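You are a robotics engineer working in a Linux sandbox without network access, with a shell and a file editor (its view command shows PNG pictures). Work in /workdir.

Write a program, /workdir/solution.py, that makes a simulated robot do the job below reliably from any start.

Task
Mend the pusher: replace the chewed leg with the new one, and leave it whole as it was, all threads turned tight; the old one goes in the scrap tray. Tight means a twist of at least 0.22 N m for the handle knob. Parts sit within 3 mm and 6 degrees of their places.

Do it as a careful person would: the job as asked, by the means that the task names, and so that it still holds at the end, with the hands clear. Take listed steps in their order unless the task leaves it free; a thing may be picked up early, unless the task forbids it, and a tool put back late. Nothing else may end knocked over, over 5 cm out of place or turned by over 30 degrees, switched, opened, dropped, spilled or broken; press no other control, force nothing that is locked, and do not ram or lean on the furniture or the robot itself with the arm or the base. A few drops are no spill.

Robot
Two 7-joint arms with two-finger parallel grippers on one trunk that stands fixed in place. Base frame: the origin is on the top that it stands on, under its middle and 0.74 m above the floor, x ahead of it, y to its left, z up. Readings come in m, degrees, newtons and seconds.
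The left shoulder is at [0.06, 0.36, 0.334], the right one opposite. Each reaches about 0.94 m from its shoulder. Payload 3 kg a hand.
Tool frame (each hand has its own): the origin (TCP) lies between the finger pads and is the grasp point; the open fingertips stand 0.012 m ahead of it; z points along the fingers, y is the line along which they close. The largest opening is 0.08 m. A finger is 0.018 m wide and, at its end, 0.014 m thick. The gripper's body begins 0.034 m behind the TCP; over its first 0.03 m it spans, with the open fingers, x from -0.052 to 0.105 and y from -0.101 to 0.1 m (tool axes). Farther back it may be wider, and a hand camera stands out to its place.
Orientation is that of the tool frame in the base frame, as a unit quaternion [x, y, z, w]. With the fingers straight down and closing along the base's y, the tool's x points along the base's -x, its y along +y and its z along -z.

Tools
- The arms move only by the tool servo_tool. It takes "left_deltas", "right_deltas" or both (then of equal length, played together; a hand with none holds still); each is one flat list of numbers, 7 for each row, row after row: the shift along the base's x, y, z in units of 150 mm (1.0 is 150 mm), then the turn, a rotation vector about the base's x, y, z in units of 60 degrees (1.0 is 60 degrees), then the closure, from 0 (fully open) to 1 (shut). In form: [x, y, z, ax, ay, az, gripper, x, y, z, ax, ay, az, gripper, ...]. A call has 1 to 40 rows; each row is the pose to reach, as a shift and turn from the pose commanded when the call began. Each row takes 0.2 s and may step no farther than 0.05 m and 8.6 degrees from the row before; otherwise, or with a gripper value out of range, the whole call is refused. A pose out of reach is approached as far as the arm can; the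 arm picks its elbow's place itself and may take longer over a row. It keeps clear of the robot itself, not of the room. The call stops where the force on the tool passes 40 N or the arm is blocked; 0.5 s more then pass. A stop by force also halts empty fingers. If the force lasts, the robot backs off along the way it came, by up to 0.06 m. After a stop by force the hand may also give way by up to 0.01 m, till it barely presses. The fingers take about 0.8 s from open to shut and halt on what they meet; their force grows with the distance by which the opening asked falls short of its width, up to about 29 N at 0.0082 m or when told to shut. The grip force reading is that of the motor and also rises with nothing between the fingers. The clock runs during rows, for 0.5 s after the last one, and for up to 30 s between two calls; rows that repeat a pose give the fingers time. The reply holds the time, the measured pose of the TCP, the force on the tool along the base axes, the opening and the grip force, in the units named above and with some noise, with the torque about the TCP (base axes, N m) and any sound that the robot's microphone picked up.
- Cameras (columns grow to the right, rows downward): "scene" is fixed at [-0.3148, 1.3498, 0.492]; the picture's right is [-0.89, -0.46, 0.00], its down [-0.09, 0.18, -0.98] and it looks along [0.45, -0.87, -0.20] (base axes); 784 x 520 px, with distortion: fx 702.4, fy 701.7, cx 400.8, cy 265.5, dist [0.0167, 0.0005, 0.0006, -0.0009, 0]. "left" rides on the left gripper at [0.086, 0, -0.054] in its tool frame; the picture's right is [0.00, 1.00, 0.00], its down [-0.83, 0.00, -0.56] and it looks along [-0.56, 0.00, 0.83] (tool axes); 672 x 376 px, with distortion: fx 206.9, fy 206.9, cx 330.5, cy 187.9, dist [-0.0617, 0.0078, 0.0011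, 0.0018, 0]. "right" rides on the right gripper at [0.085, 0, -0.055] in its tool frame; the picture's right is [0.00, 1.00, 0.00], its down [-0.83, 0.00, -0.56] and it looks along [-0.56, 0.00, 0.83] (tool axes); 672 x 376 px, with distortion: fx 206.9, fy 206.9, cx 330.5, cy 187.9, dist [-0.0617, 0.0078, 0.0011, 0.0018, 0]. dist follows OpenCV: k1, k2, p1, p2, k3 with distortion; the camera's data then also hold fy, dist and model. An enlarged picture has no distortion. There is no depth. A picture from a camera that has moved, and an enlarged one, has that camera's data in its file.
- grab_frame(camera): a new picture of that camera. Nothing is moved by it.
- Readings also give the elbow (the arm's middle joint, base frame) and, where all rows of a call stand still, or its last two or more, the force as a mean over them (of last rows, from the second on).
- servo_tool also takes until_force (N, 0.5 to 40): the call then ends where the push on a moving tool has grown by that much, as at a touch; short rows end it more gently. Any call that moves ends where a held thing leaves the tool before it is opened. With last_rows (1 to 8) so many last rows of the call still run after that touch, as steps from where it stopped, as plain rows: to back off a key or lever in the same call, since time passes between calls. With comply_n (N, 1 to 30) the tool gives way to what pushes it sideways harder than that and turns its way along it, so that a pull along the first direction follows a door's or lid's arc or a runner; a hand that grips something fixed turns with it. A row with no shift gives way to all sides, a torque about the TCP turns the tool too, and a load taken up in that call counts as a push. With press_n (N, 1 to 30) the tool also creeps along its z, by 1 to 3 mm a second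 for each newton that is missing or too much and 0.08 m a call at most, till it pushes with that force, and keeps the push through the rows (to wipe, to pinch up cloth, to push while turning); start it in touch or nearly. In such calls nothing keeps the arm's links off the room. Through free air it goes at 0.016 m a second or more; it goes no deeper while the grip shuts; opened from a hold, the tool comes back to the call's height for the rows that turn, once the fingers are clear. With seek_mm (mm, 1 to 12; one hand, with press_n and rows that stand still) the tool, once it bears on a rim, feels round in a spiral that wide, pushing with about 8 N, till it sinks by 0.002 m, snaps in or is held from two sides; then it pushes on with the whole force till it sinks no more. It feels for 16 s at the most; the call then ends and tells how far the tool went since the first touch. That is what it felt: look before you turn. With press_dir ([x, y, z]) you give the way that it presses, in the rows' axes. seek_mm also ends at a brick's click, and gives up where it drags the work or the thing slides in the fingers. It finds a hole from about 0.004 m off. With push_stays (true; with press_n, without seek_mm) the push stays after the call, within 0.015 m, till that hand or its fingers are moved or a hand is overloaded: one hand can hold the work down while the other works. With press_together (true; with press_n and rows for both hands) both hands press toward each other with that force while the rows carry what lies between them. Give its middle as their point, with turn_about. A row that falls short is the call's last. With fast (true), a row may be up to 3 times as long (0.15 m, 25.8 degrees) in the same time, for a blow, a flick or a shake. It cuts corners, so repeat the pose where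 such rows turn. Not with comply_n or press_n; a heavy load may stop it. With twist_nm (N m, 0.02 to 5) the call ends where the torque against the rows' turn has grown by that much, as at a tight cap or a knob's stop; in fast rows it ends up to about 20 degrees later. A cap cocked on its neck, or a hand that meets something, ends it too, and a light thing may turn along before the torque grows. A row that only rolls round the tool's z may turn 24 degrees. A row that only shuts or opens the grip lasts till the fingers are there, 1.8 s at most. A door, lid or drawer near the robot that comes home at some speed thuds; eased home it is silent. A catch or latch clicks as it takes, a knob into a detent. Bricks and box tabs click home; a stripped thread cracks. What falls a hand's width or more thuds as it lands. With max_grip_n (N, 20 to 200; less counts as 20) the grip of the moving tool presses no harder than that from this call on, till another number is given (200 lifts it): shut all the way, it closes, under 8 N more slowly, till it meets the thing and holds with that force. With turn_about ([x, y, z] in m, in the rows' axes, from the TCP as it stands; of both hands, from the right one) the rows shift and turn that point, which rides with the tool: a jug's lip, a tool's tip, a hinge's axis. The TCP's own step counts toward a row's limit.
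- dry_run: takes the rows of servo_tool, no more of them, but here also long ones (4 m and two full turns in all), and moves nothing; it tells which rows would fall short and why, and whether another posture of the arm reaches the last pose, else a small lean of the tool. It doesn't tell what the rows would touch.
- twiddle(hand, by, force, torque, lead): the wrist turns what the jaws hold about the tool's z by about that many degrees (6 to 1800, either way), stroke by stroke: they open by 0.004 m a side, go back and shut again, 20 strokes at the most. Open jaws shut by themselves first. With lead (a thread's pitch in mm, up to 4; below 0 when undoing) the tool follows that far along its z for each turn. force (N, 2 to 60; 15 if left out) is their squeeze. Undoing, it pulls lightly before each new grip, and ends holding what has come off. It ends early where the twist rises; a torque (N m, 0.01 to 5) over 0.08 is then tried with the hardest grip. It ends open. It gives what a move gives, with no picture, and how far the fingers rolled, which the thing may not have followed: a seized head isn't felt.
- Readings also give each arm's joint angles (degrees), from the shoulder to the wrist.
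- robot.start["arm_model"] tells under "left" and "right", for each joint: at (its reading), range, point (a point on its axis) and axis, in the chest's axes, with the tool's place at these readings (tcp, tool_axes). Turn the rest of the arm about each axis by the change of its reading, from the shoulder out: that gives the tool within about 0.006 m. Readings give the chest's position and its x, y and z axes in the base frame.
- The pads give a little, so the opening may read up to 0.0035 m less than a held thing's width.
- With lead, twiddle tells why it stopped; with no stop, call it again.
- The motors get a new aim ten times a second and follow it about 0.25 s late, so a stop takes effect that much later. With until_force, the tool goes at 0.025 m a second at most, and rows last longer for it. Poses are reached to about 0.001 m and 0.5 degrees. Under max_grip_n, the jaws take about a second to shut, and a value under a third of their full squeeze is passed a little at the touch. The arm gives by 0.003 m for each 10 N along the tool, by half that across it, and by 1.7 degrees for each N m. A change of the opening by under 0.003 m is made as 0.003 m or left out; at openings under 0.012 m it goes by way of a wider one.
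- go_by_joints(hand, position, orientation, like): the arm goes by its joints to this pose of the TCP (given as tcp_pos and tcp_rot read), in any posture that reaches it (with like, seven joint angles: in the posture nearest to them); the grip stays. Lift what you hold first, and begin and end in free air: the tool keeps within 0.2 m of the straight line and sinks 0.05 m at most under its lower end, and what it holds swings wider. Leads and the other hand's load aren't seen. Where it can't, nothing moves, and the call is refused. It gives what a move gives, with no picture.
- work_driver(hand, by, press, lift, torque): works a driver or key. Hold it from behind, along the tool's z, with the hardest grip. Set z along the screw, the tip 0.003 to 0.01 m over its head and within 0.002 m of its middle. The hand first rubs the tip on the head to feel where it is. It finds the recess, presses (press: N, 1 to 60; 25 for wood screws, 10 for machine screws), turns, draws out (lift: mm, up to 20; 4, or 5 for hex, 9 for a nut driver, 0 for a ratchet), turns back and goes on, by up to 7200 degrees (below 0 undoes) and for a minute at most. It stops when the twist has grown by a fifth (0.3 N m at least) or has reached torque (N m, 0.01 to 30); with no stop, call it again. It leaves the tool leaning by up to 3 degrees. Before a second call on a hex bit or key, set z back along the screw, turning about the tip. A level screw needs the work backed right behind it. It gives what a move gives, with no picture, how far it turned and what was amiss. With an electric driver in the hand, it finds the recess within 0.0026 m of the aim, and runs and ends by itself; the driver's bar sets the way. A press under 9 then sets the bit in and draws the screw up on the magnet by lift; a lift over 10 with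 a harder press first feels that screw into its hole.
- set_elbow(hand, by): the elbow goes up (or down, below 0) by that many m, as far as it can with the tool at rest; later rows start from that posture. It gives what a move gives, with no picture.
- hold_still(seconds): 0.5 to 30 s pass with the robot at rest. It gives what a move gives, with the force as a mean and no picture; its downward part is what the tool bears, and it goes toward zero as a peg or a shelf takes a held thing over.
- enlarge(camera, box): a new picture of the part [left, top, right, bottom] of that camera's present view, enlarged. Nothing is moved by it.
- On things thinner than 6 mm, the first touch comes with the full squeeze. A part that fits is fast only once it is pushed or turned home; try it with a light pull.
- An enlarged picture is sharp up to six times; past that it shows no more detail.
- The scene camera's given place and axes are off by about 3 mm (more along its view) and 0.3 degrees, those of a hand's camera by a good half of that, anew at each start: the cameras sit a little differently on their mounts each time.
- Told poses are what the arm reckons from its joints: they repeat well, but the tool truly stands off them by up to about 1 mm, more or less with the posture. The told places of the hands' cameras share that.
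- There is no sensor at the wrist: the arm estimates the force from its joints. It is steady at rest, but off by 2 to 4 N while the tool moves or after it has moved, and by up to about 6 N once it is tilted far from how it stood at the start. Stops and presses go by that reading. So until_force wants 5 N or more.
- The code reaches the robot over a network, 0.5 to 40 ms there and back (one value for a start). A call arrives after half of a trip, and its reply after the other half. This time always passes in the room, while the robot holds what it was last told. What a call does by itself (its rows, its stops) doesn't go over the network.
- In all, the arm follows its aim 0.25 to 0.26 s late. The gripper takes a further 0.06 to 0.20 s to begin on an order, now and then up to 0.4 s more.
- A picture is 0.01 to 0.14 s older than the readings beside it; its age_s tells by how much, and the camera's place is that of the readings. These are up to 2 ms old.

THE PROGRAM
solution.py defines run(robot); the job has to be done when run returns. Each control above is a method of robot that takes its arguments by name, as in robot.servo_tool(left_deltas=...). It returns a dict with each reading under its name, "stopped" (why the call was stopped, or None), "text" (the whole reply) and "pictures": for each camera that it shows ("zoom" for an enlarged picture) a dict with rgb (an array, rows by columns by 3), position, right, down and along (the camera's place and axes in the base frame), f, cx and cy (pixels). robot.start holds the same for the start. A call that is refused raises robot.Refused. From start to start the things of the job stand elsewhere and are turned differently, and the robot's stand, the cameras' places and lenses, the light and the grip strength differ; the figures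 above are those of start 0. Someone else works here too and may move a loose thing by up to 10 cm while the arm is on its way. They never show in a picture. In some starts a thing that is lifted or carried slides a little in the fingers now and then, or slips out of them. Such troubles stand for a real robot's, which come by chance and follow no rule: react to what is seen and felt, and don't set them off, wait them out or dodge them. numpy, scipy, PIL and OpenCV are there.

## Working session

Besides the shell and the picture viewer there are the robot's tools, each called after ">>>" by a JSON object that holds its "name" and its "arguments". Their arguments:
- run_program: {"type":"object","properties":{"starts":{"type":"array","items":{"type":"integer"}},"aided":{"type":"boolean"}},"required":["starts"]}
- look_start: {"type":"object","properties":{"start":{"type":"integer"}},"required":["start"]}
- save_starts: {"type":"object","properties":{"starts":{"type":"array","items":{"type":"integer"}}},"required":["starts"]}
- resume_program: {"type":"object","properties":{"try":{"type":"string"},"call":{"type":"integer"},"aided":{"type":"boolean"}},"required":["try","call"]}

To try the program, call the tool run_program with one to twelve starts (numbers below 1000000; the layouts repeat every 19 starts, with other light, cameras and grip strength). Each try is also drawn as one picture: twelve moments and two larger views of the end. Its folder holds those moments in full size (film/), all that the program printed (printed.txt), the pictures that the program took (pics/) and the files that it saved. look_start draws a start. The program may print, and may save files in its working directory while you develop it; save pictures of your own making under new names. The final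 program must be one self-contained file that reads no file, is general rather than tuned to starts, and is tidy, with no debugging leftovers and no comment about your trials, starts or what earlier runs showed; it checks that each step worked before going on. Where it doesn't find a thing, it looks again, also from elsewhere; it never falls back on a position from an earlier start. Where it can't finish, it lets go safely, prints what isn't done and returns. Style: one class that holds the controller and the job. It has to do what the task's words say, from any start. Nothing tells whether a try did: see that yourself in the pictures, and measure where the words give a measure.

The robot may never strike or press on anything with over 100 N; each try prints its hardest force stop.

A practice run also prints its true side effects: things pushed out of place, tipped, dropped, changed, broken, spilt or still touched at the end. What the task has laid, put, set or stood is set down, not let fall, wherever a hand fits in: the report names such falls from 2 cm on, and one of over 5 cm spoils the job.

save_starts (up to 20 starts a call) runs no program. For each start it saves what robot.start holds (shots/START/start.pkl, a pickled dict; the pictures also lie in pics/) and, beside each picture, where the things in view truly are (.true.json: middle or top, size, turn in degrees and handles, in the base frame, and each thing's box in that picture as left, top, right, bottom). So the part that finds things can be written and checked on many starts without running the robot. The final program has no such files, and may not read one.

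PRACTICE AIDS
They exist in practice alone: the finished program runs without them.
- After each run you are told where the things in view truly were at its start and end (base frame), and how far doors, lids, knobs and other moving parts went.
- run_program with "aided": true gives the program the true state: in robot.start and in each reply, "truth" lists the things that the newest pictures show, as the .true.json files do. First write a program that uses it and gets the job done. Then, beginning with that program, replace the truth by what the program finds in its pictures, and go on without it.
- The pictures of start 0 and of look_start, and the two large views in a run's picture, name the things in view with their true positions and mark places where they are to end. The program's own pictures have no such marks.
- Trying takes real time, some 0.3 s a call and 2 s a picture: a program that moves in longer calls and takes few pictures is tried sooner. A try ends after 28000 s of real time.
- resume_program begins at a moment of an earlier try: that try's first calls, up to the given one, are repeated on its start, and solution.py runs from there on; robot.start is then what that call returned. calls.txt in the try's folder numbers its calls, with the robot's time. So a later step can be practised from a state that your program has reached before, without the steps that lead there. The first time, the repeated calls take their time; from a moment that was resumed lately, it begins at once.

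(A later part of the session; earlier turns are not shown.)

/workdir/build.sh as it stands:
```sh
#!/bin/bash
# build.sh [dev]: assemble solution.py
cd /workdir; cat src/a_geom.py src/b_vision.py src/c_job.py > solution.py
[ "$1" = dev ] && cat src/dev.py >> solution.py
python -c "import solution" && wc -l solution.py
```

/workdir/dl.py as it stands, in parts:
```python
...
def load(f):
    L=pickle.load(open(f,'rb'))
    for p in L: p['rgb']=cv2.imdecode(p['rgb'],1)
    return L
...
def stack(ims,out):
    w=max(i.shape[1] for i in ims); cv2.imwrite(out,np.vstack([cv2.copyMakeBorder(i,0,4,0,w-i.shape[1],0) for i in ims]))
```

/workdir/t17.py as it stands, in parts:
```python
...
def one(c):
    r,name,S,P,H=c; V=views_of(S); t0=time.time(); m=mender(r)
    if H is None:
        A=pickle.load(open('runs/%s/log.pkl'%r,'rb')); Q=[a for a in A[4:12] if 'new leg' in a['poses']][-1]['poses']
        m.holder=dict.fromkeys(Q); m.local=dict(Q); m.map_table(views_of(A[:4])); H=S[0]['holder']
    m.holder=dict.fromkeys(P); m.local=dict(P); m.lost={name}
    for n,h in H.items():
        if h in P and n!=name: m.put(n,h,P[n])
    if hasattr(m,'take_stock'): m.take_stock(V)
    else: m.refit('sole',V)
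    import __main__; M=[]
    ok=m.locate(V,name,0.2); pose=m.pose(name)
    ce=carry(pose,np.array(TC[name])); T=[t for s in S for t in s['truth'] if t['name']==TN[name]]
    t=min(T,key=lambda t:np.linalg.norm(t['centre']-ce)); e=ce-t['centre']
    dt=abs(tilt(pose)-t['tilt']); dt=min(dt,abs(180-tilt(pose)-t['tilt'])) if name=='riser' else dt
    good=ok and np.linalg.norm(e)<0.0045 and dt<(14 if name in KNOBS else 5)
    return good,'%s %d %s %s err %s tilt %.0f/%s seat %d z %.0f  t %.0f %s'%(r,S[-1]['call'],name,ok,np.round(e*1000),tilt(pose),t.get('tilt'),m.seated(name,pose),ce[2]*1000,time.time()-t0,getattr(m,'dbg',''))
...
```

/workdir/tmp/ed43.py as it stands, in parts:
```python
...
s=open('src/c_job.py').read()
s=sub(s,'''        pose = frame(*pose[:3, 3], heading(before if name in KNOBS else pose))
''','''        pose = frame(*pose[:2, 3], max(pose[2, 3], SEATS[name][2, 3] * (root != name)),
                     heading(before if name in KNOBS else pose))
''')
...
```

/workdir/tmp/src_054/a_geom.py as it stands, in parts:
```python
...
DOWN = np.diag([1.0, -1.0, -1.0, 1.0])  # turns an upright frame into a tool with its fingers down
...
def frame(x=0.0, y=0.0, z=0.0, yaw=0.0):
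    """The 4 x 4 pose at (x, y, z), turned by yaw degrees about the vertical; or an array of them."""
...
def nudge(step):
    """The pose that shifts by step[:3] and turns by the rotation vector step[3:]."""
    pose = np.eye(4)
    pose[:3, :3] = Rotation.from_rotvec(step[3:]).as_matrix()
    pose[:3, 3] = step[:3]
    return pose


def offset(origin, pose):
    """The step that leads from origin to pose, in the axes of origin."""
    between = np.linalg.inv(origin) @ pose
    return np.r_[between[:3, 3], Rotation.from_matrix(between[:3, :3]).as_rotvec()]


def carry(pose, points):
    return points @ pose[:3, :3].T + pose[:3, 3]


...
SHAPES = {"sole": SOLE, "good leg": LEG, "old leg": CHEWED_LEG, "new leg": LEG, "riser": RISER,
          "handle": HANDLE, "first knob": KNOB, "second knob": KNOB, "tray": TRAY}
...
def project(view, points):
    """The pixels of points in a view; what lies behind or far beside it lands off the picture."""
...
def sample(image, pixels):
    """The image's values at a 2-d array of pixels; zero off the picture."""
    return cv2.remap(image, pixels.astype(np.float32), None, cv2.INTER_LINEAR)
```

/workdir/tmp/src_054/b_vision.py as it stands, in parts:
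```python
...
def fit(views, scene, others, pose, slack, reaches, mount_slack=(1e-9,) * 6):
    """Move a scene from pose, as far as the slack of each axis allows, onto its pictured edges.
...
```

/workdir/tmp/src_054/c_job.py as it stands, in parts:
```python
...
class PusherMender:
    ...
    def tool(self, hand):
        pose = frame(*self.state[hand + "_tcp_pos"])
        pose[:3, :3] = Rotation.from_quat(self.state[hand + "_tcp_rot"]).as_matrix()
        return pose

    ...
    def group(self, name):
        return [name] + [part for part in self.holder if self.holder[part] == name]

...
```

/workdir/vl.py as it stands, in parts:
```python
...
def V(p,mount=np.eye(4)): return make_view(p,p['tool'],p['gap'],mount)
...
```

View /workdir/tmp/m1.png

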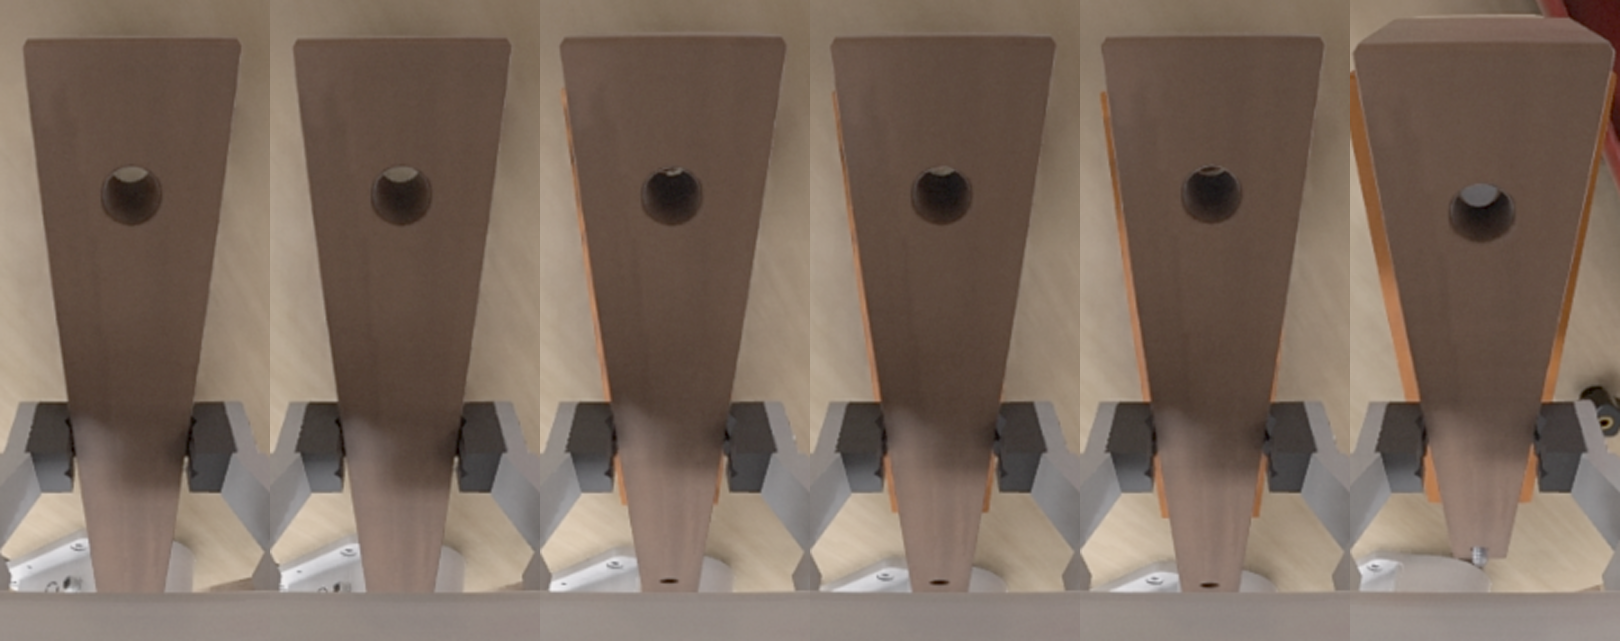

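View /workdir/tmp/m2.png

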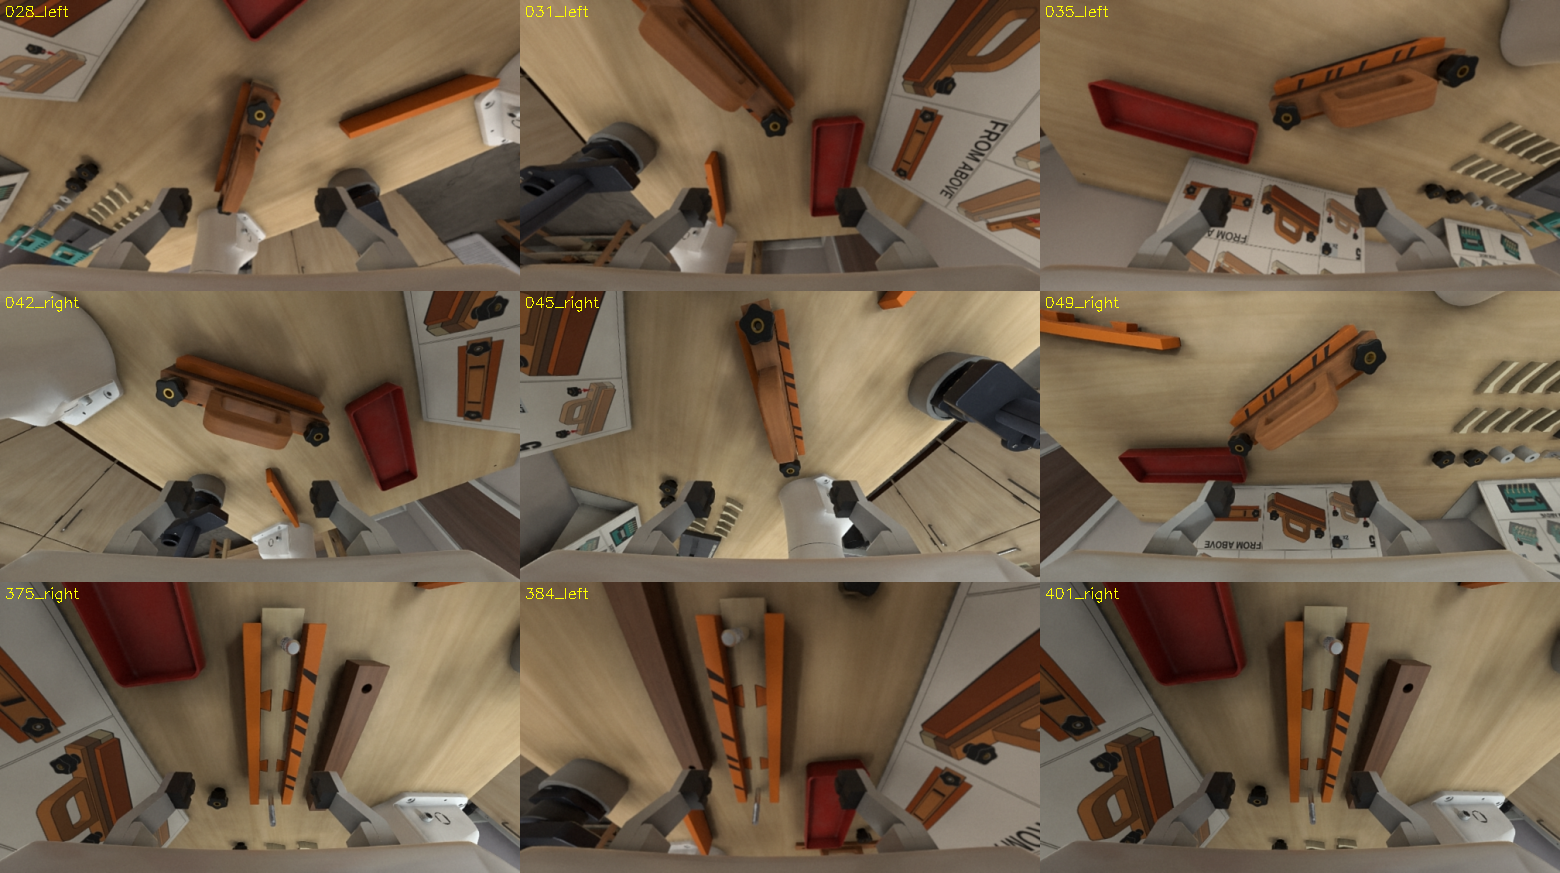

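```bash
cd /workdir && sed -n '552,572p' runs/054_start121/calls.txt | awk '{printf "%s:%s:%s ", $1,$2,substr($4,1,2)}'; cat > solution.py <<'EOF'
import numpy as np
def run(robot):
    def show(r,tag):
        g=robot.grab_frame(camera='left')
        print(tag,'tcp',g['left_tcp_pos'],'F',r['left_contact_force'],'T',r['left_ft_torque'],'gap',g['left_finger_gap'],(r['stopped'] or '')[:30])
        for t in g['truth']:
            if t['name'] in('riser','pusher sole'): print('   ',t['name'],np.round(t['centre'],4),t['yaw'],t.get('tilt'),np.round(t['foot_top_z'],4))
    show(robot.start,'start')
    for k in range(11):
        r=robot.servo_tool(left_deltas=[0,0,-0.003/0.15,0,0,0,1],until_force=7)
        show(r,k)
        if r['stopped']: break
EOF
```

```text
552:928.9:dr 553:930.6:se 554:930.6:gr 555:931.2:dr 556:932.6:se 557:932.6:gr 558:933.4:se 559:933.4:gr 560:935.1:se 561:943.7:se 562:943.7:gr 563:944.7:se 564:944.7:gr 565:946.1:se 566:946.1:gr 567:948.3:se 568:949.6:se 569:949.9:dr 570:951.2:se 571:951.3:gr 572:953.4:se 
```

>>> {"name": "resume_program", "arguments": {"try": "054_start121", "call": 566, "aided": true}}

```text
start 121: the program crashed; ended at 946 s after 1 calls; force stops 0; side effects: pb riser is still touched; picture: runs/055_start121/film.png
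truly, at the start (base frame, m): pusher sole middle [0.243, -0.064, 0.039], turned -124.0 degrees; leg middle [0.368, -0.287, 0.022], turned -142.0 degrees; leg middle [0.257, -0.074, 0.022], turned 56.0 degrees; riser middle [0.243, -0.064, 0.041], turned -124.0 degrees; pusher handle middle [0.243, -0.064, 0.092], turned -124.0 degrees; handle knob middle [0.297, 0.017, 0.076], turned -124.0 degrees; handle knob middle [0.187, -0.145, 0.076], turned -124.0 degrees; scrap top [0.452, -0.008, 0.004], turned 88.0 degrees; pusher leaflet middle [0.624, 0.04, 0.133], turned -89.0 degrees; scrap tray middle [0.452, -0.008, 0.015], turned 88.0 degrees
truly, at the end (base frame, m): pusher sole middle [0.245, -0.064, 0.039], turned -122.0 degrees; leg middle [0.23, -0.055, 0.022], turned -122.0 degrees; leg middle [0.26, -0.073, 0.022], turned 58.0 degrees; riser middle [0.245, -0.064, 0.077], turned -122.0 degrees; pusher handle middle [0.44, 0.241, 0.038], turned -137.0 degrees; handle knob middle [0.244, 0.222, 0.013], turned 118.0 degrees; handle knob middle [0.34, -0.179, 0.013], turned 130.0 degrees; chewed leg middle [0.453, -0.008, 0.026], turned -92.0 degrees; scrap top [0.452, -0.009, 0.004], turned 88.0 degrees; scrap tray middle [0.452, -0.009, 0.015], turned 88.0 degrees; pusher leaflet middle [0.624, 0.04, 0.133], turned -89.0 degrees
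Traceback (most recent call last):
  File "solution.py", line 8, in run
    show(robot.start,'start')
    ~~~~^^^^^^^^^^^^^^^^^^^^^
  File "solution.py", line 5, in show
    print(tag,'tcp',g['left_tcp_pos'],'F',r['left_contact_force'],'T',r['left_ft_torque'],'gap',g['left_finger_gap'],(r['stopped'] or '')[:30])
                    ~^^^^^^^^^^^^^^^^
KeyError: 'left_tcp_pos'
```

```bash
cd /workdir && cat > solution.py <<'EOF'
import numpy as np
def run(robot):
    def show(r,tag):
        g=robot.grab_frame(camera='left')
        print(tag,'tcp',r['left_tcp_pos'],'F',r['left_contact_force'],'T',r['left_ft_torque'],'gap',r['left_finger_gap'],(r['stopped'] or '')[:30])
        for t in g['truth']:
            if t['name'] in('riser','pusher sole'): print('   ',t['name'],np.round(t['centre'],4),t['yaw'],t.get('tilt'),np.round(t['foot_top_z'],4))
    show(robot.hold_still(seconds=0.5),'start')
    for k in range(9):
        r=robot.servo_tool(left_deltas=[0,0,-0.003/0.15,0,0,0,1],until_force=7)
        show(r,k)
        if r['stopped']: break
EOF
```

```text
(no output)
```

>>> {"name": "resume_program", "arguments": {"try": "054_start121", "call": 566, "aided": true}}

```text
start 121: the program ran to its end; ended at 954 s after 20 calls; force stops 0; side effects: pb riser is still touched; picture: runs/056_start121/film.png
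truly, at the start (base frame, m): pusher sole middle [0.243, -0.064, 0.039], turned -124.0 degrees; leg middle [0.368, -0.287, 0.022], turned -142.0 degrees; leg middle [0.257, -0.074, 0.022], turned 56.0 degrees; riser middle [0.243, -0.064, 0.041], turned -124.0 degrees; pusher handle middle [0.243, -0.064, 0.092], turned -124.0 degrees; handle knob middle [0.297, 0.017, 0.076], turned -124.0 degrees; handle knob middle [0.187, -0.145, 0.076], turned -124.0 degrees; scrap top [0.452, -0.008, 0.004], turned 88.0 degrees; pusher leaflet middle [0.624, 0.04, 0.133], turned -89.0 degrees; scrap tray middle [0.452, -0.008, 0.015], turned 88.0 degrees
truly, at the end (base frame, m): pusher sole middle [0.245, -0.064, 0.039], turned -122.0 degrees; leg middle [0.23, -0.055, 0.022], turned -122.0 degrees; leg middle [0.26, -0.073, 0.022], turned 58.0 degrees; riser middle [0.245, -0.064, 0.053], turned -122.0 degrees; pusher handle middle [0.44, 0.241, 0.038], turned -137.0 degrees; handle knob middle [0.244, 0.222, 0.013], turned 118.0 degrees; handle knob middle [0.34, -0.179, 0.013], turned 130.0 degrees; chewed leg middle [0.453, -0.008, 0.026], turned -92.0 degrees; scrap top [0.452, -0.009, 0.004], turned 88.0 degrees; scrap tray middle [0.452, -0.009, 0.015], turned 88.0 degrees; pusher leaflet middle [0.624, 0.04, 0.133], turned -89.0 degrees
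start tcp [0.2615, -0.0373, 0.0996] F [-1.0, 1.4, 1.6] T [-0.32, -0.05, 0.18] gap 0.0297 
    pusher sole [ 0.245 -0.064  0.039] -122.0 0 [0.    0.077]
    riser [ 0.245 -0.064  0.077] -122.0 5 [0.054 0.101]
0 tcp [0.2618, -0.0374, 0.0967] F [-0.1, 2.2, 1.9] T [-0.43, 0.12, 0.23] gap 0.0297 
    pusher sole [ 0.245 -0.064  0.039] -122.0 0 [0.    0.077]
    riser [ 0.245 -0.064  0.075] -122.0 5 [0.053 0.098]
1 tcp [0.2617, -0.0374, 0.0934] F [0.1, 2.8, 1.3] T [-0.37, 0.32, 0.24] gap 0.0297 
    pusher sole [ 0.245 -0.064  0.039] -122.0 0 [0.    0.077]
    riser [ 0.245 -0.064  0.072] -122.0 4 [0.05  0.093]
2 tcp [0.262, -0.0372, 0.0903] F [-0.9, 2.4, 1.0] T [-0.25, 0.02, 0.16] gap 0.0297 
    pusher sole [ 0.245 -0.064  0.039] -122.0 0 [0.    0.077]
    riser [ 0.245 -0.064  0.069] -122.0 4 [0.048 0.09 ]
3 tcp [0.262, -0.0371, 0.0876] F [-1.5, 2.1, 0.8] T [-0.31, 0.09, 0.26] gap 0.0297 
    pusher sole [ 0.245 -0.064  0.039] -122.0 0 [0.    0.077]
    riser [ 0.245 -0.064  0.067] -122.0 4 [0.046 0.087]
4 tcp [0.2619, -0.0369, 0.0847] F [-1.5, 1.4, 0.1] T [-0.38, -0.06, 0.17] gap 0.0297 
    pusher sole [ 0.245 -0.064  0.039] -122.0 0 [0.    0.077]
    riser [ 0.245 -0.064  0.064] -122.0 4 [0.043 0.084]
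5 tcp [0.2618, -0.0372, 0.0821] F [-2.4, 2.0, 1.8] T [-0.25, -0.02, 0.11] gap 0.0297 
    pusher sole [ 0.245 -0.064  0.039] -122.0 0 [0.    0.077]
    riser [ 0.245 -0.064  0.061] -122.0 3 [0.041 0.081]
6 tcp [0.2621, -0.0369, 0.0795] F [-1.7, 3.1, 4.0] T [-0.38, 0.05, 0.2] gap 0.0297 
    pusher sole [ 0.245 -0.064  0.039] -122.0 0 [0.    0.077]
    riser [ 0.245 -0.064  0.059] -122.0 3 [0.039 0.079]
7 tcp [0.262, -0.0367, 0.0751] F [-1.3, 1.9, 2.5] T [-0.35, 0.15, 0.13] gap 0.0297 
    pusher sole [ 0.245 -0.064  0.039] -122.0 0 [0.    0.077]
    riser [ 0.245 -0.064  0.054] -122.0 3 [0.035 0.074]
8 tcp [0.2621, -0.037, 0.0743] F [-2.3, 2.7, 5.5] T [-0.24, 0.19, 0.31] gap 0.0297 
    pusher sole [ 0.245 -0.064  0.039] -122.0 0 [0.    0.077]
    riser [ 0.245 -0.064  0.053] -122.0 3 [0.034 0.073]
```

```bash
cd /workdir && ./build.sh >/dev/null; cat dl.py | head -40; cat shot.py | head -30; ls -d runs/05[123]_* | tr '\n' ' '; cat tmp/e21.py
```

```text
import numpy as np, cv2, pickle, glob, json
np.set_printoptions(precision=4,suppress=True,linewidth=200)
def frame(x=0.,y=0.,z=0.,yaw=0.):
    c,s=np.cos(np.radians(yaw)),np.sin(np.radians(yaw))
    return np.array([[c,-s,0,x],[s,c,0,y],[0,0,1,z],[0,0,0,1.]])
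def logs():
    return sorted(glob.glob('/workdir/runs/01[67]_start*/log.pkl'),key=lambda f:int(f.split('start')[1].split('/')[0]))
def load(f):
    L=pickle.load(open(f,'rb'))
    for p in L: p['rgb']=cv2.imdecode(p['rgb'],1)
    return L
def pic(f):
    p=json.load(open(f.replace('.png','.json'))); p['rgb']=cv2.imread(f)[...,::-1].copy(); return p
def proj(p,X):
    R=np.array([p['right'],p['down'],p['along']]); c=(X-np.array(p['position']))@R.T
    x,y=c[...,0]/c[...,2],c[...,1]/c[...,2]
    if p.get('dist') is not None:
        k1,k2,p1,p2,k3=p['dist']; r=x*x+y*y; g=1+r*(k1+r*(k2+r*k3))
        x,y=x*g+2*p1*x*y+p2*(r+2*x*x),y*g+p1*(r+2*y*y)+2*p2*x*y
    return np.stack([p['f']*x+p['cx'],p.get('fy',p['f'])*y+p['cy']],-1)
def rect(p,T,ax,rng,k):
    """ax: lambda a,b -> local xyz; rng (a0,a1,b0,b1) mm; k px/mm"""
    a,b=np.meshgrid(np.arange(rng[0],rng[1],1/k),np.arange(rng[3],rng[2],-1/k))
    X=np.stack(np.broadcast_arrays(*ax(a,b)),-1)/1000@T[:3,:3].T+T[:3,3]
    uv=proj(p,X).astype(np.float32); im=cv2.remap(p['rgb'],uv[...,0],uv[...,1],cv2.INTER_CUBIC)[...,::-1].copy()
    for g in range(int(np.ceil(rng[0]/10))*10,rng[1],10):
        x=int((g-rng[0])*k); cv2.line(im,(x,0),(x,6),(255,255,0),1); cv2.putText(im,str(g),(x-10,18),0,0.33,(255,255,0),1)
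        for h in range(int(np.ceil(rng[2]/10))*10,rng[3],10): im[min(int((rng[3]-h)*k),im.shape[0]-1),x]=(255,255,0); cv2.circle(im,(x,int((rng[3]-h)*k)),1,(255,255,0),-1)
    for h in range(int(np.ceil(rng[2]/10))*10,rng[3],10): cv2.putText(im,str(h),(0,int((rng[3]-h)*k)+3),0,0.33,(255,255,0),1)
    return im
def stack(ims,out):
    w=max(i.shape[1] for i in ims); cv2.imwrite(out,np.vstack([cv2.copyMakeBorder(i,0,4,0,w-i.shape[1],0) for i in ims]))
# shot.py run call[:fitindex] ... -> tmp/s.png  (overlay of fits; call:r = raw)
from vl import *
run=sys.argv[1]; L={p['call']:p for p in load('runs/%s/log.pkl'%run)}
ims=[]
for a in sys.argv[2:]:
    c,_,k=a.partition(':'); p=L[int(c)]; v=V(p,p['mount'])
    if k=='r' or not p['fits']: im=cv2.resize(p['rgb'][...,::-1],None,fx=2,fy=2,interpolation=cv2.INTER_CUBIC); t=''
    else:
        name,pose,sup,slack,before,poses,group=p['fits'][int(k or 0)]
        mov=[(SHAPES[n],pose@np.linalg.inv(before)@poses[n]) for n in group]; oth=[(SHAPES[n],poses[n]) for n in poses if n not in group]
        im=overlay(v,mov,oth); t='%s %.2f'%(name,sup)
    im=np.ascontiguousarray(im[:,W0:W1]) if (W0:=int(os.environ.get('X0',270)))is not None and (W1:=int(os.environ.get('X1',1070))) else im
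    cv2.putText(im,a+' '+t,(5,20),0,0.6,(255,255,0),2); ims.append(im)
n=int(os.environ.get('C',2))
while len(ims)%n and len(ims)>n: ims.append(ims[0]*0)
im=np.vstack([np.hstack(ims[i:i+n]) for i in range(0,len(ims),n)]); s=float(os.environ.get('S',1))
cv2.imwrite('tmp/s.png',cv2.resize(im,None,fx=s,fy=s,interpolation=cv2.INTER_AREA))
runs/051_start100 runs/051_start101 runs/051_start103 runs/051_start105 runs/051_start107 runs/052_start0 runs/052_start1 runs/052_start108 runs/052_start15 runs/052_start16 runs/052_start17 runs/052_start18 runs/052_start2 runs/052_start3 runs/052_start4 runs/053_start10 runs/053_start11 runs/053_start12 runs/053_start13 runs/053_start14 runs/053_start5 runs/053_start6 runs/053_start7 runs/053_start8 runs/053_start9 
class Exp5(Dev):
    o=[]
    def see_tipping(s,*a):
        r=super().see_tipping(*a); s.o.append(s.tip); return r
    def insert(s,name,goal):
        global wiggle
        if name in BARS:
            s.save('x'); print(name,'call',s.robot.n,s.hand,'grip',s.reading('grip_force')); style=GRIPS[name]; real=wiggle
            seat0=np.linalg.inv(s.pose('sole'))@goal; rng=np.random.default_rng(int(1e4*abs(goal[0,3])))
            for k in range(4 if name=='riser' else 8):
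                dx,n,f=rng.normal(0,1.5,3).clip(-3.5,3.5); wiggle=real
                if k%4==1:
                    wiggle=lambda p:[p]; dx=0; n,f=rng.permutation([0,3])
                s.peek('sole',s.pose('sole')@seat0)
                seat=seat0@frame(dx/1000,(n+f)/2000,0,np.degrees((n-f)/196))
                s.travel(raised(s.seat_pose(name,seat,(0,0)),style.entry+.004)); s.see_in_hand(name,s.look()); s.move(raised(s.seat_pose(name,seat,(0,0)),style.entry),0.01)
                s.o=['%s%.1f %.1f %.1f h%.1f'%('W'*(wiggle is real),dx,n,f,np.degrees(s.local[name][2,0]))]
                ok=s.find_studs(name,seat,(0,0)); g=s.seat_pose(name,seat,(0,0))
                s.o.append('low %.1f'%(1000*s.lower(g)) if ok else 'BLOCKED')
                s.move(raised(g,style.entry),0.008)
                s.look(); z=[t for t in s.robot.truth if t['name']=='pusher sole']
                print(*s.o,'SOLE UP'*bool(z and z[0]['centre'][2]>0.0405),sep='|')
            wiggle=real; goal=s.pose('sole')@seat0
        s.o=[]; super().insert(name,goal)
        if name in BARS: print('real',*s.o)
    def assemble(s,name):
        if name not in KNOBS: super().assemble(name)
MENDER=Exp5
```

```bash
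cd /workdir && cat vl.py | head -30; cat > t40.py <<'EOF'
# collect the find_studs view pairs
from vl import *
import re
S=[]
for run in sorted(glob.glob('runs/05[123]_*')):
    L=pickle.load(open(run+'/log.pkl','rb')); idx={p['call']:i for i,p in enumerate(L)}
    for l in open(run+'/log.txt'):
        m=re.match(r'(\d+) \S+ +tipping (\S+)',l)
        if m:
            i=idx[int(m.group(1))]; a,b=L[i-1],L[i]
            name=[n for n in b['holder'] if b['holder'][n]==b['hand']][0]
            S.append(dict(run=run,name=name,a=a,b=b,old=m.group(2)))
print(len(S),sum(s['name']=='riser' for s in S)); pickle.dump(S,open('tmp/tips.pkl','wb'))
print([t for t in S[0]['b']['truth'] if t['name']=='riser'])
EOF
python t40.py
```

```text
import os; os.environ['OMP_NUM_THREADS']='1'; os.environ['OPENBLAS_NUM_THREADS']='1'
exec(open('/workdir/src/a_geom.py').read()+open('/workdir/src/b_vision.py').read())
from dl import logs,load,pic,rect,stack
import time,sys
def truth_poses(L):
    T={}
    for p in L:
        for t in p['truth']: T[t['name'],tuple(t.get('centre',()))]=t
    g=lambda n:[t for k,t in T.items() if k[0]==n]
    s=g('pusher sole')[-1]; S=frame(*s['centre'][:2],0,s['yaw'])
    P={n:S@SEATS[n] for n in SEATS if n!='new leg'}
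    l=max(g('leg'),key=lambda t:np.linalg.norm(t['centre'][:2]-S[:2,3])); P['new leg']=frame(*l['centre'][:2],0,l['yaw'])@frame(y=-0.005)
    t=g('scrap tray')[-1]; P['tray']=frame(*t['centre'][:2],0,t['yaw'])
    return P
def V(p,mount=np.eye(4)): return make_view(p,p['tool'],p['gap'],mount)
def err(A,B,sym=360):
    o=offset(A,B); return '[%5.1f %5.1f %5.1f %5.1f]'%(*(o[:3]*1000),(heading(B)-heading(A)+sym/2)%sym-sym/2)
def overlay(view,moving,others=[],reach=3,k=2,crop=None):
    im=cv2.resize(view.rgb[...,::-1].astype(np.uint8),None,fx=k,fy=k,interpolation=cv2.INTER_CUBIC)
    im[cv2.resize(view.clear,None,fx=k,fy=k)<0.5]//=2
    sp,pull,miss,st=measure_edges(view,moving,others,reach); px=(project(view,sp)+0.5)*k-0.5
    for p,m,s in zip(px,miss,st): cv2.circle(im,(int(round(p[0]*4)),int(round(p[1]*4))),4,(0,255,0) if s>0.5 and abs(m)<1.2 else (255,0,255) if s>0.5 else (255,80,0),-1,cv2.LINE_AA,2)
    if crop and len(px):
        c=((px.min(0)+px.max(0))/2).astype(int); return cv2.getRectSubPix(im,crop,(float(c[0]),float(c[1])))
    return im
ON=[0.02,0.02,0.0008,0.002,0.002,0.3]
PUSHER=[(SHAPES[n],SEATS[n]) for n in SEATS if n!='new leg']Traceback (most recent call last):
  File "/workdir/t40.py", line 5, in <module>
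    for run in sorted(glob.glob('runs/05[123]_*')):
                      ^^^^
NameError: name 'glob' is not defined. Did you forget to import 'glob'?
```

```bash
cd /workdir && sed -i 's/^import re/import re,glob,pickle/' t40.py && python t40.py && cat > t41.py <<'EOF'
from vl import *
import pickle,glob
S=pickle.load(open('tmp/tips.pkl','rb'))
TN={'riser':'riser','handle':'pusher handle'}
def leaning(d): return DOWN @ nudge([0,0,0,0,np.radians(d),0])
def vw(p):
    q=dict(p); q['rgb']=cv2.imdecode(p['rgb'],1); return V(q,p['mount'])
def tr(p,name):
    T=[t for t in p['truth'] if t['name']==TN[name]]
    return np.degrees((np.ptp(T[0]['foot_top_z'])-T[0]['size'][2])/0.24) if T else np.nan
def tipper(local):
    return lambda d: frame(z=0.005) @ DOWN @ leaning(d) @ frame(z=-0.005) @ local
def patchm(name,tool,local,A,B,mode):
    top=SHAPES[name][0].corners[:,2].max(); tp=tipper(local); sg=np.sign(local[0,0])
    w=0.013 if mode in(0,3) else 0.018
    g=np.stack(np.meshgrid(sg*np.linspace(0.08,0.122 if mode in(0,3) else 0.123,80),np.linspace(-w,w,70),top),axis=-1)[:,:,0]
    keep=np.ones(g.shape[:2],bool) if mode==0 else np.hypot(abs(g[...,0])-0.098,g[...,1])>0.008 if mode==1 else ~((abs(g[...,1])<0.008)&(abs(g[...,0])>0.098)&(abs(g[...,0])<0.106)) if mode==3 else np.hypot(abs(g[...,0])-0.098,g[...,1])>0.008
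    def im(v):
        L=np.log(v.rgb+8)
        if mode in(0,3): return L[...,0]
        G=np.sqrt(sum(ndimage.gaussian_gradient_magnitude(L[...,c],1.0)**2 for c in range(3)))
        return G if mode==1 else np.sqrt(G)
    a,b=im(A),im(B)
    P=lambda I,d: sample(I,project(B,carry(tool@tp(d),g)))[keep]
    p0=P(a,0); ds=np.arange(-7,7,0.1)
    return ds[np.argmax([np.corrcoef(p0,P(b,d))[0,1] for d in ds])]
def efit(name,p,v,local):
    others=[(SHAPES[n],p['poses'][n]) for n in p['poses'] if n!=name]
    piv=p['tool']@frame(z=0.005)
    pose,sup,_=fit([v],[(SHAPES[name],np.linalg.inv(piv)@p['tool']@local)],others,piv,(0.0005,0.0005,0.0003,0.003,0.05,0.003),(8,4,2,2))
    return np.degrees(offset(piv,pose)[4]),sup
if __name__=='__main__':
  R=[]
  for s in S[int(sys.argv[1])::2]:
    a,b,name=s['a'],s['b'],s['name']; A,B=vw(a),vw(b); tool=b['tool']; local=np.linalg.inv(tool)@b['poses'][name]
    m=[patchm(name,tool,local,A,B,k) for k in range(4)]
    ea,sa=efit(name,a,A,local); eb,sb=efit(name,b,B,local)
    w=lambda p,d:np.degrees((p['tool']@tipper(local)(d))[2,0])
    R.append((s['run'][5:],b['call'],name,*m,eb-ea,ea,sa,sb,w(a,ea),w(b,eb),tr(a,name),tr(b,name)))
  pickle.dump(R,open('tmp/tipres%s.pkl'%sys.argv[1],'wb'))
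EOF
(python t41.py 0 & python t41.py 1; wait) && python - <<'EOF'
import pickle,numpy as np
R=sorted(pickle.load(open('tmp/tipres0.pkl','rb'))+pickle.load(open('tmp/tipres1.pkl','rb')))
for name in('riser','handle'):
    X=np.array([r[3:] for r in R if r[2]==name]); print(name,len(X))
    print(' abs fit err',np.nanpercentile(abs(abs(X[:,9])-X[:,11]),[50,90,99,100]).round(2),'sup',np.percentile(X[:,7],[0,10,50]).round(2))
    med=np.median(X[:,[0,1,2,3,4]],axis=1)
    for k in range(5): print(' m',k,np.percentile(abs(X[:,k]-med),[50,90,99,100]).round(2))
for r in R:
    if np.ptp(r[3:8])>0.75: print(r[0],r[1],r[2][0],*['%.1f'%x for x in r[3:8]],'|',*['%.1f'%x for x in r[8:]])
EOF
```

```text
517 170
[{'name': 'riser', 'centre': [0.319, 0.104, 0.086], 'size': [0.24, 0.03, 0.026], 'yaw': -157.0, 'tilt': 0, 'foot_top_z': [0.073, 0.1]}]
riser 170
 abs fit err [0.27 0.91 2.23 3.11] sup [0.31 0.62 0.85]
 m 0 [0.1  0.9  1.53 1.7 ]
 m 1 [0.   0.2  0.53 2.4 ]
 m 2 [0.  0.2 0.5 1.7]
 m 3 [0.1  0.38 0.73 0.8 ]
 m 4 [0.2  0.9  1.85 3.38]
handle 347
 abs fit err [0.28 0.76 1.19 1.44] sup [0.23 0.79 0.92]
 m 0 [0.   0.28 0.45 0.7 ]
 m 1 [0.  0.2 0.7 1. ]
 m 2 [0.   0.1  0.3  0.81]
 m 3 [0.12 0.6  1.47 2.49]
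 m 4 [0.1  0.29 0.47 0.53]
051_start100 381 r -0.7 -0.3 -0.2 0.4 0.7 | -0.4 0.9 0.6 0.2 -0.2 0.2 0.2
051_start100 385 r 0.2 0.4 0.4 -0.0 1.5 | 0.9 0.6 0.5 -0.8 -2.2 0.7 0.5
051_start100 400 r -0.6 -0.5 -0.5 -0.8 0.4 | -0.1 0.7 0.6 -0.1 -0.1 0.5 1.0
051_start100 402 r -0.1 -0.7 -0.7 -1.0 0.2 | 0.3 0.7 0.7 0.6 -0.2 1.0 1.2
051_start100 404 r -1.6 -1.1 -0.9 -1.9 -0.6 | 0.1 0.8 0.8 0.2 0.3 1.2 2.6
051_start100 417 r -0.4 -0.1 0.1 -0.0 2.3 | -0.1 0.9 0.6 -0.3 -2.1 -0.0 0.7
051_start100 419 r -0.1 -0.2 -0.2 -0.1 3.3 | 0.0 0.6 0.4 0.6 -3.4 0.7 0.2
051_start100 421 r 0.3 0.4 0.4 -0.0 -0.9 | 3.2 0.5 0.6 -3.1 -2.2 0.2 0.0
051_start100 440 r 0.1 0.5 0.5 -0.0 1.7 | 0.3 0.3 0.7 0.1 -2.1 0.5 0.2
051_start100 504 r -1.5 -1.8 -1.6 -1.8 -0.7 | 0.3 0.9 0.8 1.1 0.8 1.2 1.7
051_start100 588 h 0.3 -0.0 -0.0 -1.0 -0.4 | 0.2 0.9 0.9 0.2 -0.0 0.5 0.7
051_start100 624 h -2.2 -2.7 -2.5 -3.0 -2.3 | 0.1 0.9 0.8 -0.3 -2.0 0.0 1.7
051_start100 643 h 0.2 -0.0 -0.0 -0.9 0.3 | -0.1 0.9 0.9 0.0 0.2 0.2 0.2
051_start100 666 h -2.4 -1.8 -2.1 -2.9 -2.8 | 0.0 0.6 0.5 -1.1 -3.3 1.2 2.9
051_start100 696 h 0.2 -0.1 -0.1 -1.2 0.1 | 0.0 0.9 0.9 0.3 -0.1 0.5 0.0
051_start100 715 h 0.2 -0.1 -0.1 -0.6 0.0 | -0.2 0.9 0.9 -0.3 0.1 0.2 0.5
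051_start100 734 h -0.0 -0.6 -0.4 -1.2 0.1 | -0.3 0.9 0.9 -0.4 -0.4 0.2 0.2
051_start101 359 r -1.5 0.1 -0.0 0.1 -0.1 | -0.1 0.9 0.9 0.1 -0.1 -0.0 0.2
051_start101 397 r 0.1 0.3 0.3 -0.0 1.0 | 1.1 0.9 0.6 1.2 2.2 0.5 0.5
051_start101 412 r -1.0 -0.2 -0.1 -0.1 -0.2 | -0.2 0.9 0.9 -0.2 -0.4 0.5 0.5
051_start101 431 r -0.9 -0.0 0.1 -0.1 -0.2 | 0.1 0.9 0.8 0.3 0.3 -0.0 0.2
051_start101 517 h -0.3 0.1 -0.0 -1.1 -0.0 | -0.1 0.9 0.9 -0.2 -0.3 0.5 0.5
051_start101 536 h -1.6 -2.1 -2.0 -2.5 -1.8 | -0.0 0.9 0.9 0.1 -1.6 1.0 0.7
051_start101 572 h -2.7 -2.2 -2.3 -3.8 -2.4 | 0.1 0.9 0.9 0.4 -2.2 1.2 1.4
051_start101 671 h -0.3 -0.0 -0.0 -0.8 -0.3 | 0.1 0.9 0.9 0.3 -0.1 1.0 0.5
051_start101 709 h -1.8 -1.9 -1.9 -2.8 -2.2 | 0.2 0.9 0.9 0.2 -1.9 1.0 0.7
051_start101 743 h -2.8 -2.4 -2.5 -3.9 -2.7 | 0.3 0.9 0.9 0.6 -2.2 1.0 1.4
051_start101 762 h -1.6 -2.0 -2.0 -2.9 -2.0 | -0.1 0.9 0.9 0.2 -2.1 1.0 1.4
051_start101 809 h 0.1 -0.0 -0.0 -0.9 0.0 | -0.2 0.9 0.9 0.2 -0.5 1.2 0.5
051_start101 862 h -0.7 -0.7 -0.7 -1.6 -0.5 | -0.2 0.9 0.9 0.1 -0.6 1.2 0.2
051_start101 881 h -0.2 -0.3 -0.1 -0.9 -0.3 | -0.2 0.9 0.9 -0.0 -0.3 0.7 0.7
051_start101 915 h 0.8 0.6 0.7 -0.1 0.6 | 0.0 0.9 0.9 0.4 0.7 0.5 1.2
051_start101 938 h -0.0 -0.0 -0.0 -0.6 0.2 | -0.0 0.9 0.9 -0.1 0.1 0.2 0.5
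051_start101 1012 h -1.5 -0.0 -0.0 -3.3 -0.8 | -0.1 0.9 0.2 0.3 0.4 0.5 0.0
051_start101 1027 h -1.0 -0.0 -0.8 -1.4 -0.7 | 0.0 0.9 0.7 -0.1 0.6 0.7 0.2
051_start103 369 r -1.4 -0.2 -0.1 -0.2 -0.1 | 0.2 0.6 0.6 0.3 0.4 0.7 0.2
051_start103 388 r -0.3 0.4 0.5 0.1 0.1 | -0.1 0.8 0.8 0.1 0.1 0.5 0.2
051_start103 407 r -0.8 0.3 0.4 0.1 0.3 | -0.2 0.7 0.6 0.1 0.6 0.5 0.7
051_start103 426 r -0.9 0.2 0.3 -0.0 -0.1 | 0.0 0.7 0.9 0.3 -0.1 0.2 0.0
051_start103 445 r -1.6 0.1 0.2 0.1 0.1 | -0.2 0.8 0.8 0.1 -0.0 0.7 0.5
051_start103 449 r 0.2 0.4 0.4 0.2 1.1 | 0.7 0.8 0.8 0.6 1.9 1.4 1.4
051_start103 744 h 1.9 1.1 1.4 1.8 1.7 | 0.5 0.8 0.8 1.3 2.3 1.0 2.1
051_start105 350 r -5.6 -4.8 -4.8 -5.5 -4.1 | -0.2 0.5 0.8 0.0 -4.3 2.1 3.1
051_start105 388 r -1.6 -0.5 -0.5 -0.5 -0.9 | 0.2 0.9 0.9 0.3 -1.1 -0.0 1.2
051_start105 403 r -0.2 -0.6 -0.7 -1.0 -0.8 | -0.3 0.8 0.9 0.1 -1.7 0.2 1.4
051_start105 407 r -1.7 0.8 0.1 -1.6 -2.1 | -1.3 0.9 0.9 -1.6 -3.6 1.7 3.3
051_start105 420 r 0.5 1.5 1.4 0.9 0.8 | -0.2 0.9 0.9 0.2 0.9 0.5 0.2
051_start105 605 h 0.3 -0.1 -0.1 -0.5 0.3 | -0.1 0.9 0.9 -0.6 0.2 0.2 0.7
051_start105 624 h -0.2 0.3 0.2 -1.7 -0.3 | -0.0 0.9 0.9 0.2 -0.5 0.5 0.0
051_start105 643 h 0.2 0.1 0.1 -0.8 -0.1 | -0.0 0.9 0.9 0.1 -0.0 0.7 0.7
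051_start105 679 h -0.1 0.2 0.1 -1.3 -0.2 | -0.0 0.9 0.9 -0.2 -0.3 0.7 0.5
051_start105 717 h -0.1 -0.0 -0.0 -0.8 0.1 | -0.3 0.9 0.9 -0.0 0.0 0.7 0.7
051_start107 373 r -0.9 -0.0 -0.0 -0.0 -0.1 | 0.2 0.9 0.9 -0.1 -0.2 -0.0 0.2
051_start107 375 r -0.0 -0.1 -0.1 -0.0 1.1 | 1.0 0.9 0.8 -0.2 -1.6 0.2 0.5
051_start107 394 r -1.7 -1.4 -1.3 -1.9 -0.7 | 0.6 0.9 0.7 0.5 0.2 1.2 1.9
051_start107 407 r -1.2 -0.8 -0.5 -1.3 -0.1 | 0.3 0.9 0.8 -0.4 -0.3 0.2 1.2
051_start107 426 r -1.1 0.3 0.3 -0.0 -0.0 | 0.3 0.8 0.9 -0.1 -0.3 0.5 0.2
051_start107 428 r 0.1 -0.2 -0.1 -0.0 1.3 | 1.3 0.8 0.8 -0.3 -2.6 0.2 1.0
051_start107 430 r 0.1 0.4 0.4 -0.0 -1.6 | 2.6 0.9 0.6 -2.6 -1.2 1.0 1.0
051_start107 470 r -3.1 -1.6 -1.6 -2.2 -0.9 | 0.2 0.9 0.8 -0.1 0.7 0.2 1.9
051_start107 472 r -2.5 -1.7 -1.7 -2.4 -2.0 | 1.3 0.7 0.7 1.8 1.1 1.9 1.4
051_start107 485 r -1.4 -0.6 -0.7 -1.5 0.3 | 0.3 0.9 0.6 -0.6 -0.3 0.7 1.2
051_start107 519 r -0.7 0.5 0.5 -0.0 -0.1 | -0.1 0.9 0.9 0.1 0.3 0.5 1.0
051_start107 563 r -1.9 -0.9 -0.8 -1.0 -0.3 | -0.3 0.9 0.8 0.4 0.6 -0.0 1.0
051_start107 567 r 0.2 0.1 0.1 -0.0 -1.1 | 1.4 0.8 0.9 -1.1 -0.6 0.5 1.0
051_start107 586 r 1.1 1.9 1.8 2.3 1.7 | 0.4 0.8 0.9 -1.2 -2.4 1.2 2.4
051_start107 599 r -0.9 -0.4 -0.4 -0.4 0.6 | -0.2 0.9 0.9 0.6 -0.4 -0.0 0.0
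051_start107 618 r -1.0 -0.2 -0.2 -0.4 0.7 | -0.0 0.8 0.8 -0.1 -0.8 0.5 0.0
051_start107 622 r 0.2 0.1 0.2 -0.0 -0.8 | 1.9 0.8 0.9 -1.6 -1.0 0.7 1.2
051_start107 637 r -0.9 -0.0 -0.0 -0.0 0.9 | 0.5 0.9 0.8 -0.7 -1.3 0.5 0.0
051_start107 671 h -0.1 -0.1 -0.1 -0.7 0.2 | -0.1 0.9 0.9 0.6 0.3 0.2 0.5
051_start107 760 h -0.6 -0.0 -0.4 -0.8 -1.1 | 0.2 0.9 0.9 -0.2 1.4 0.2 1.0
051_start107 839 h -1.2 -1.2 -1.5 -2.2 -1.5 | -0.2 0.9 0.9 0.1 1.6 0.5 1.0
051_start107 858 h -0.8 -0.1 -0.5 -1.2 -0.8 | -0.1 0.9 0.9 0.1 1.5 0.2 1.2
051_start107 873 h -0.7 0.1 -0.1 -1.6 -0.4 | -0.3 0.9 0.9 0.1 0.4 0.5 0.2
051_start107 911 h -0.2 0.1 0.1 -0.8 -0.1 | 0.0 0.9 0.9 -0.3 0.2 0.5 0.0
051_start107 932 h -0.1 0.4 0.2 -0.6 0.1 | -0.1 0.9 0.9 -0.3 0.1 0.7 0.0
051_start107 949 h 0.5 -0.1 -0.1 -0.4 0.1 | 0.0 0.9 0.9 0.0 -0.2 0.2 0.2
051_start107 1050 h -1.6 -1.9 -1.9 -2.5 -1.7 | 0.1 0.9 0.9 -0.4 -1.6 0.2 1.2
051_start107 1088 h 0.1 0.2 0.1 -1.6 0.0 | -0.0 0.9 0.9 0.2 0.0 0.7 0.5
051_start107 1122 h -0.2 -0.7 -0.6 -1.1 -0.6 | 0.0 0.9 0.9 0.3 -0.5 1.0 0.2
051_start107 1141 h 0.1 -0.1 -0.2 -1.0 -0.1 | -0.0 0.9 0.9 0.2 -0.1 0.7 0.2
052_start0 356 r -1.3 0.1 0.1 -0.4 1.0 | 0.1 0.9 0.8 -0.1 0.7 0.2 0.7
052_start0 358 r -0.0 0.1 0.1 -0.1 -1.2 | 2.4 0.8 0.9 0.6 1.4 0.7 1.4
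052_start1 390 r -0.9 0.1 0.1 0.1 0.4 | -0.0 0.9 1.0 -0.2 0.2 -0.0 0.2
052_start1 394 r 0.1 0.2 0.2 -0.0 0.8 | 0.7 0.9 0.8 0.8 1.6 1.0 1.2
052_start1 420 h 0.1 -0.2 -0.1 -0.6 0.2 | -0.0 0.9 0.9 0.1 0.3 0.5 0.5
052_start15 364 r -1.3 0.2 0.1 -0.0 -0.4 | 0.3 0.9 0.9 0.2 -0.0 0.2 0.0
052_start15 394 h 0.2 -0.0 -0.0 -0.6 0.1 | 0.0 0.9 0.9 0.1 -0.0 0.7 0.7
052_start16 379 r -1.3 0.1 0.1 -0.0 0.2 | 0.5 0.9 0.9 0.6 0.5 0.2 0.2
052_start16 383 r 0.2 -0.0 -0.0 -0.0 -0.8 | 2.3 0.8 0.7 2.0 1.2 1.2 1.2
052_start17 370 r -0.8 0.1 0.1 -0.1 0.5 | -0.2 0.8 0.9 -0.0 -0.1 0.5 0.0
052_start18 412 r -0.4 0.1 0.2 -0.0 0.4 | 0.3 0.8 0.7 0.5 0.8 0.5 0.5
052_start18 414 r -0.1 0.1 -0.0 -0.1 -1.0 | 1.1 0.7 0.7 0.8 -0.2 0.5 0.7
052_start2 354 r -1.0 -0.1 -0.0 -0.1 0.2 | -0.3 0.8 0.8 -0.1 -0.2 0.5 0.0
052_start3 360 r -0.9 -0.1 -0.1 0.1 0.5 | -0.3 0.9 0.7 0.3 -0.2 0.2 0.0
052_start3 364 r 0.2 0.1 -0.0 -0.1 0.7 | 1.0 0.8 0.7 -0.7 -1.6 0.5 1.0
052_start4 373 r -0.8 -0.0 -0.1 0.2 0.1 | 0.2 0.9 0.6 0.1 0.5 0.2 0.5
053_start10 795 h 0.6 -0.1 -0.1 -0.2 -0.0 | 0.1 0.9 0.9 -0.2 0.1 0.5 0.2
053_start11 546 h -0.2 -0.1 -0.1 -0.6 0.2 | -0.5 0.8 0.8 0.7 0.6 0.2 0.2
053_start12 718 r -1.9 -0.2 -0.2 -0.4 -0.7 | 0.0 0.9 0.9 0.1 -0.7 -0.0 0.7
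053_start12 748 h 0.1 -1.2 -0.2 -0.2 0.3 | -0.2 0.8 0.6 0.5 -0.3 0.0 0.2
053_start14 833 r -0.6 0.2 0.2 -0.0 0.1 | 0.2 0.8 0.7 0.1 0.2 0.2 0.0
053_start5 420 r -1.7 -0.1 -0.1 -0.0 0.4 | -0.1 0.9 0.9 -0.1 0.1 0.2 0.0
053_start5 506 h 0.1 -0.0 -0.0 -1.6 0.1 | -0.5 0.8 0.8 0.3 0.2 0.0 0.2
053_start6 560 r -1.4 -0.0 -0.0 -0.1 0.2 | 0.1 0.9 0.9 0.2 -0.6 -0.0 0.5
053_start7 452 r -0.8 -0.2 -0.2 -0.1 0.1 | 0.1 0.9 0.9 0.0 -0.3 0.2 0.2
053_start7 456 r 0.1 0.1 0.1 -0.0 -1.3 | 2.0 0.9 0.9 -2.2 -0.9 1.0 1.0
```

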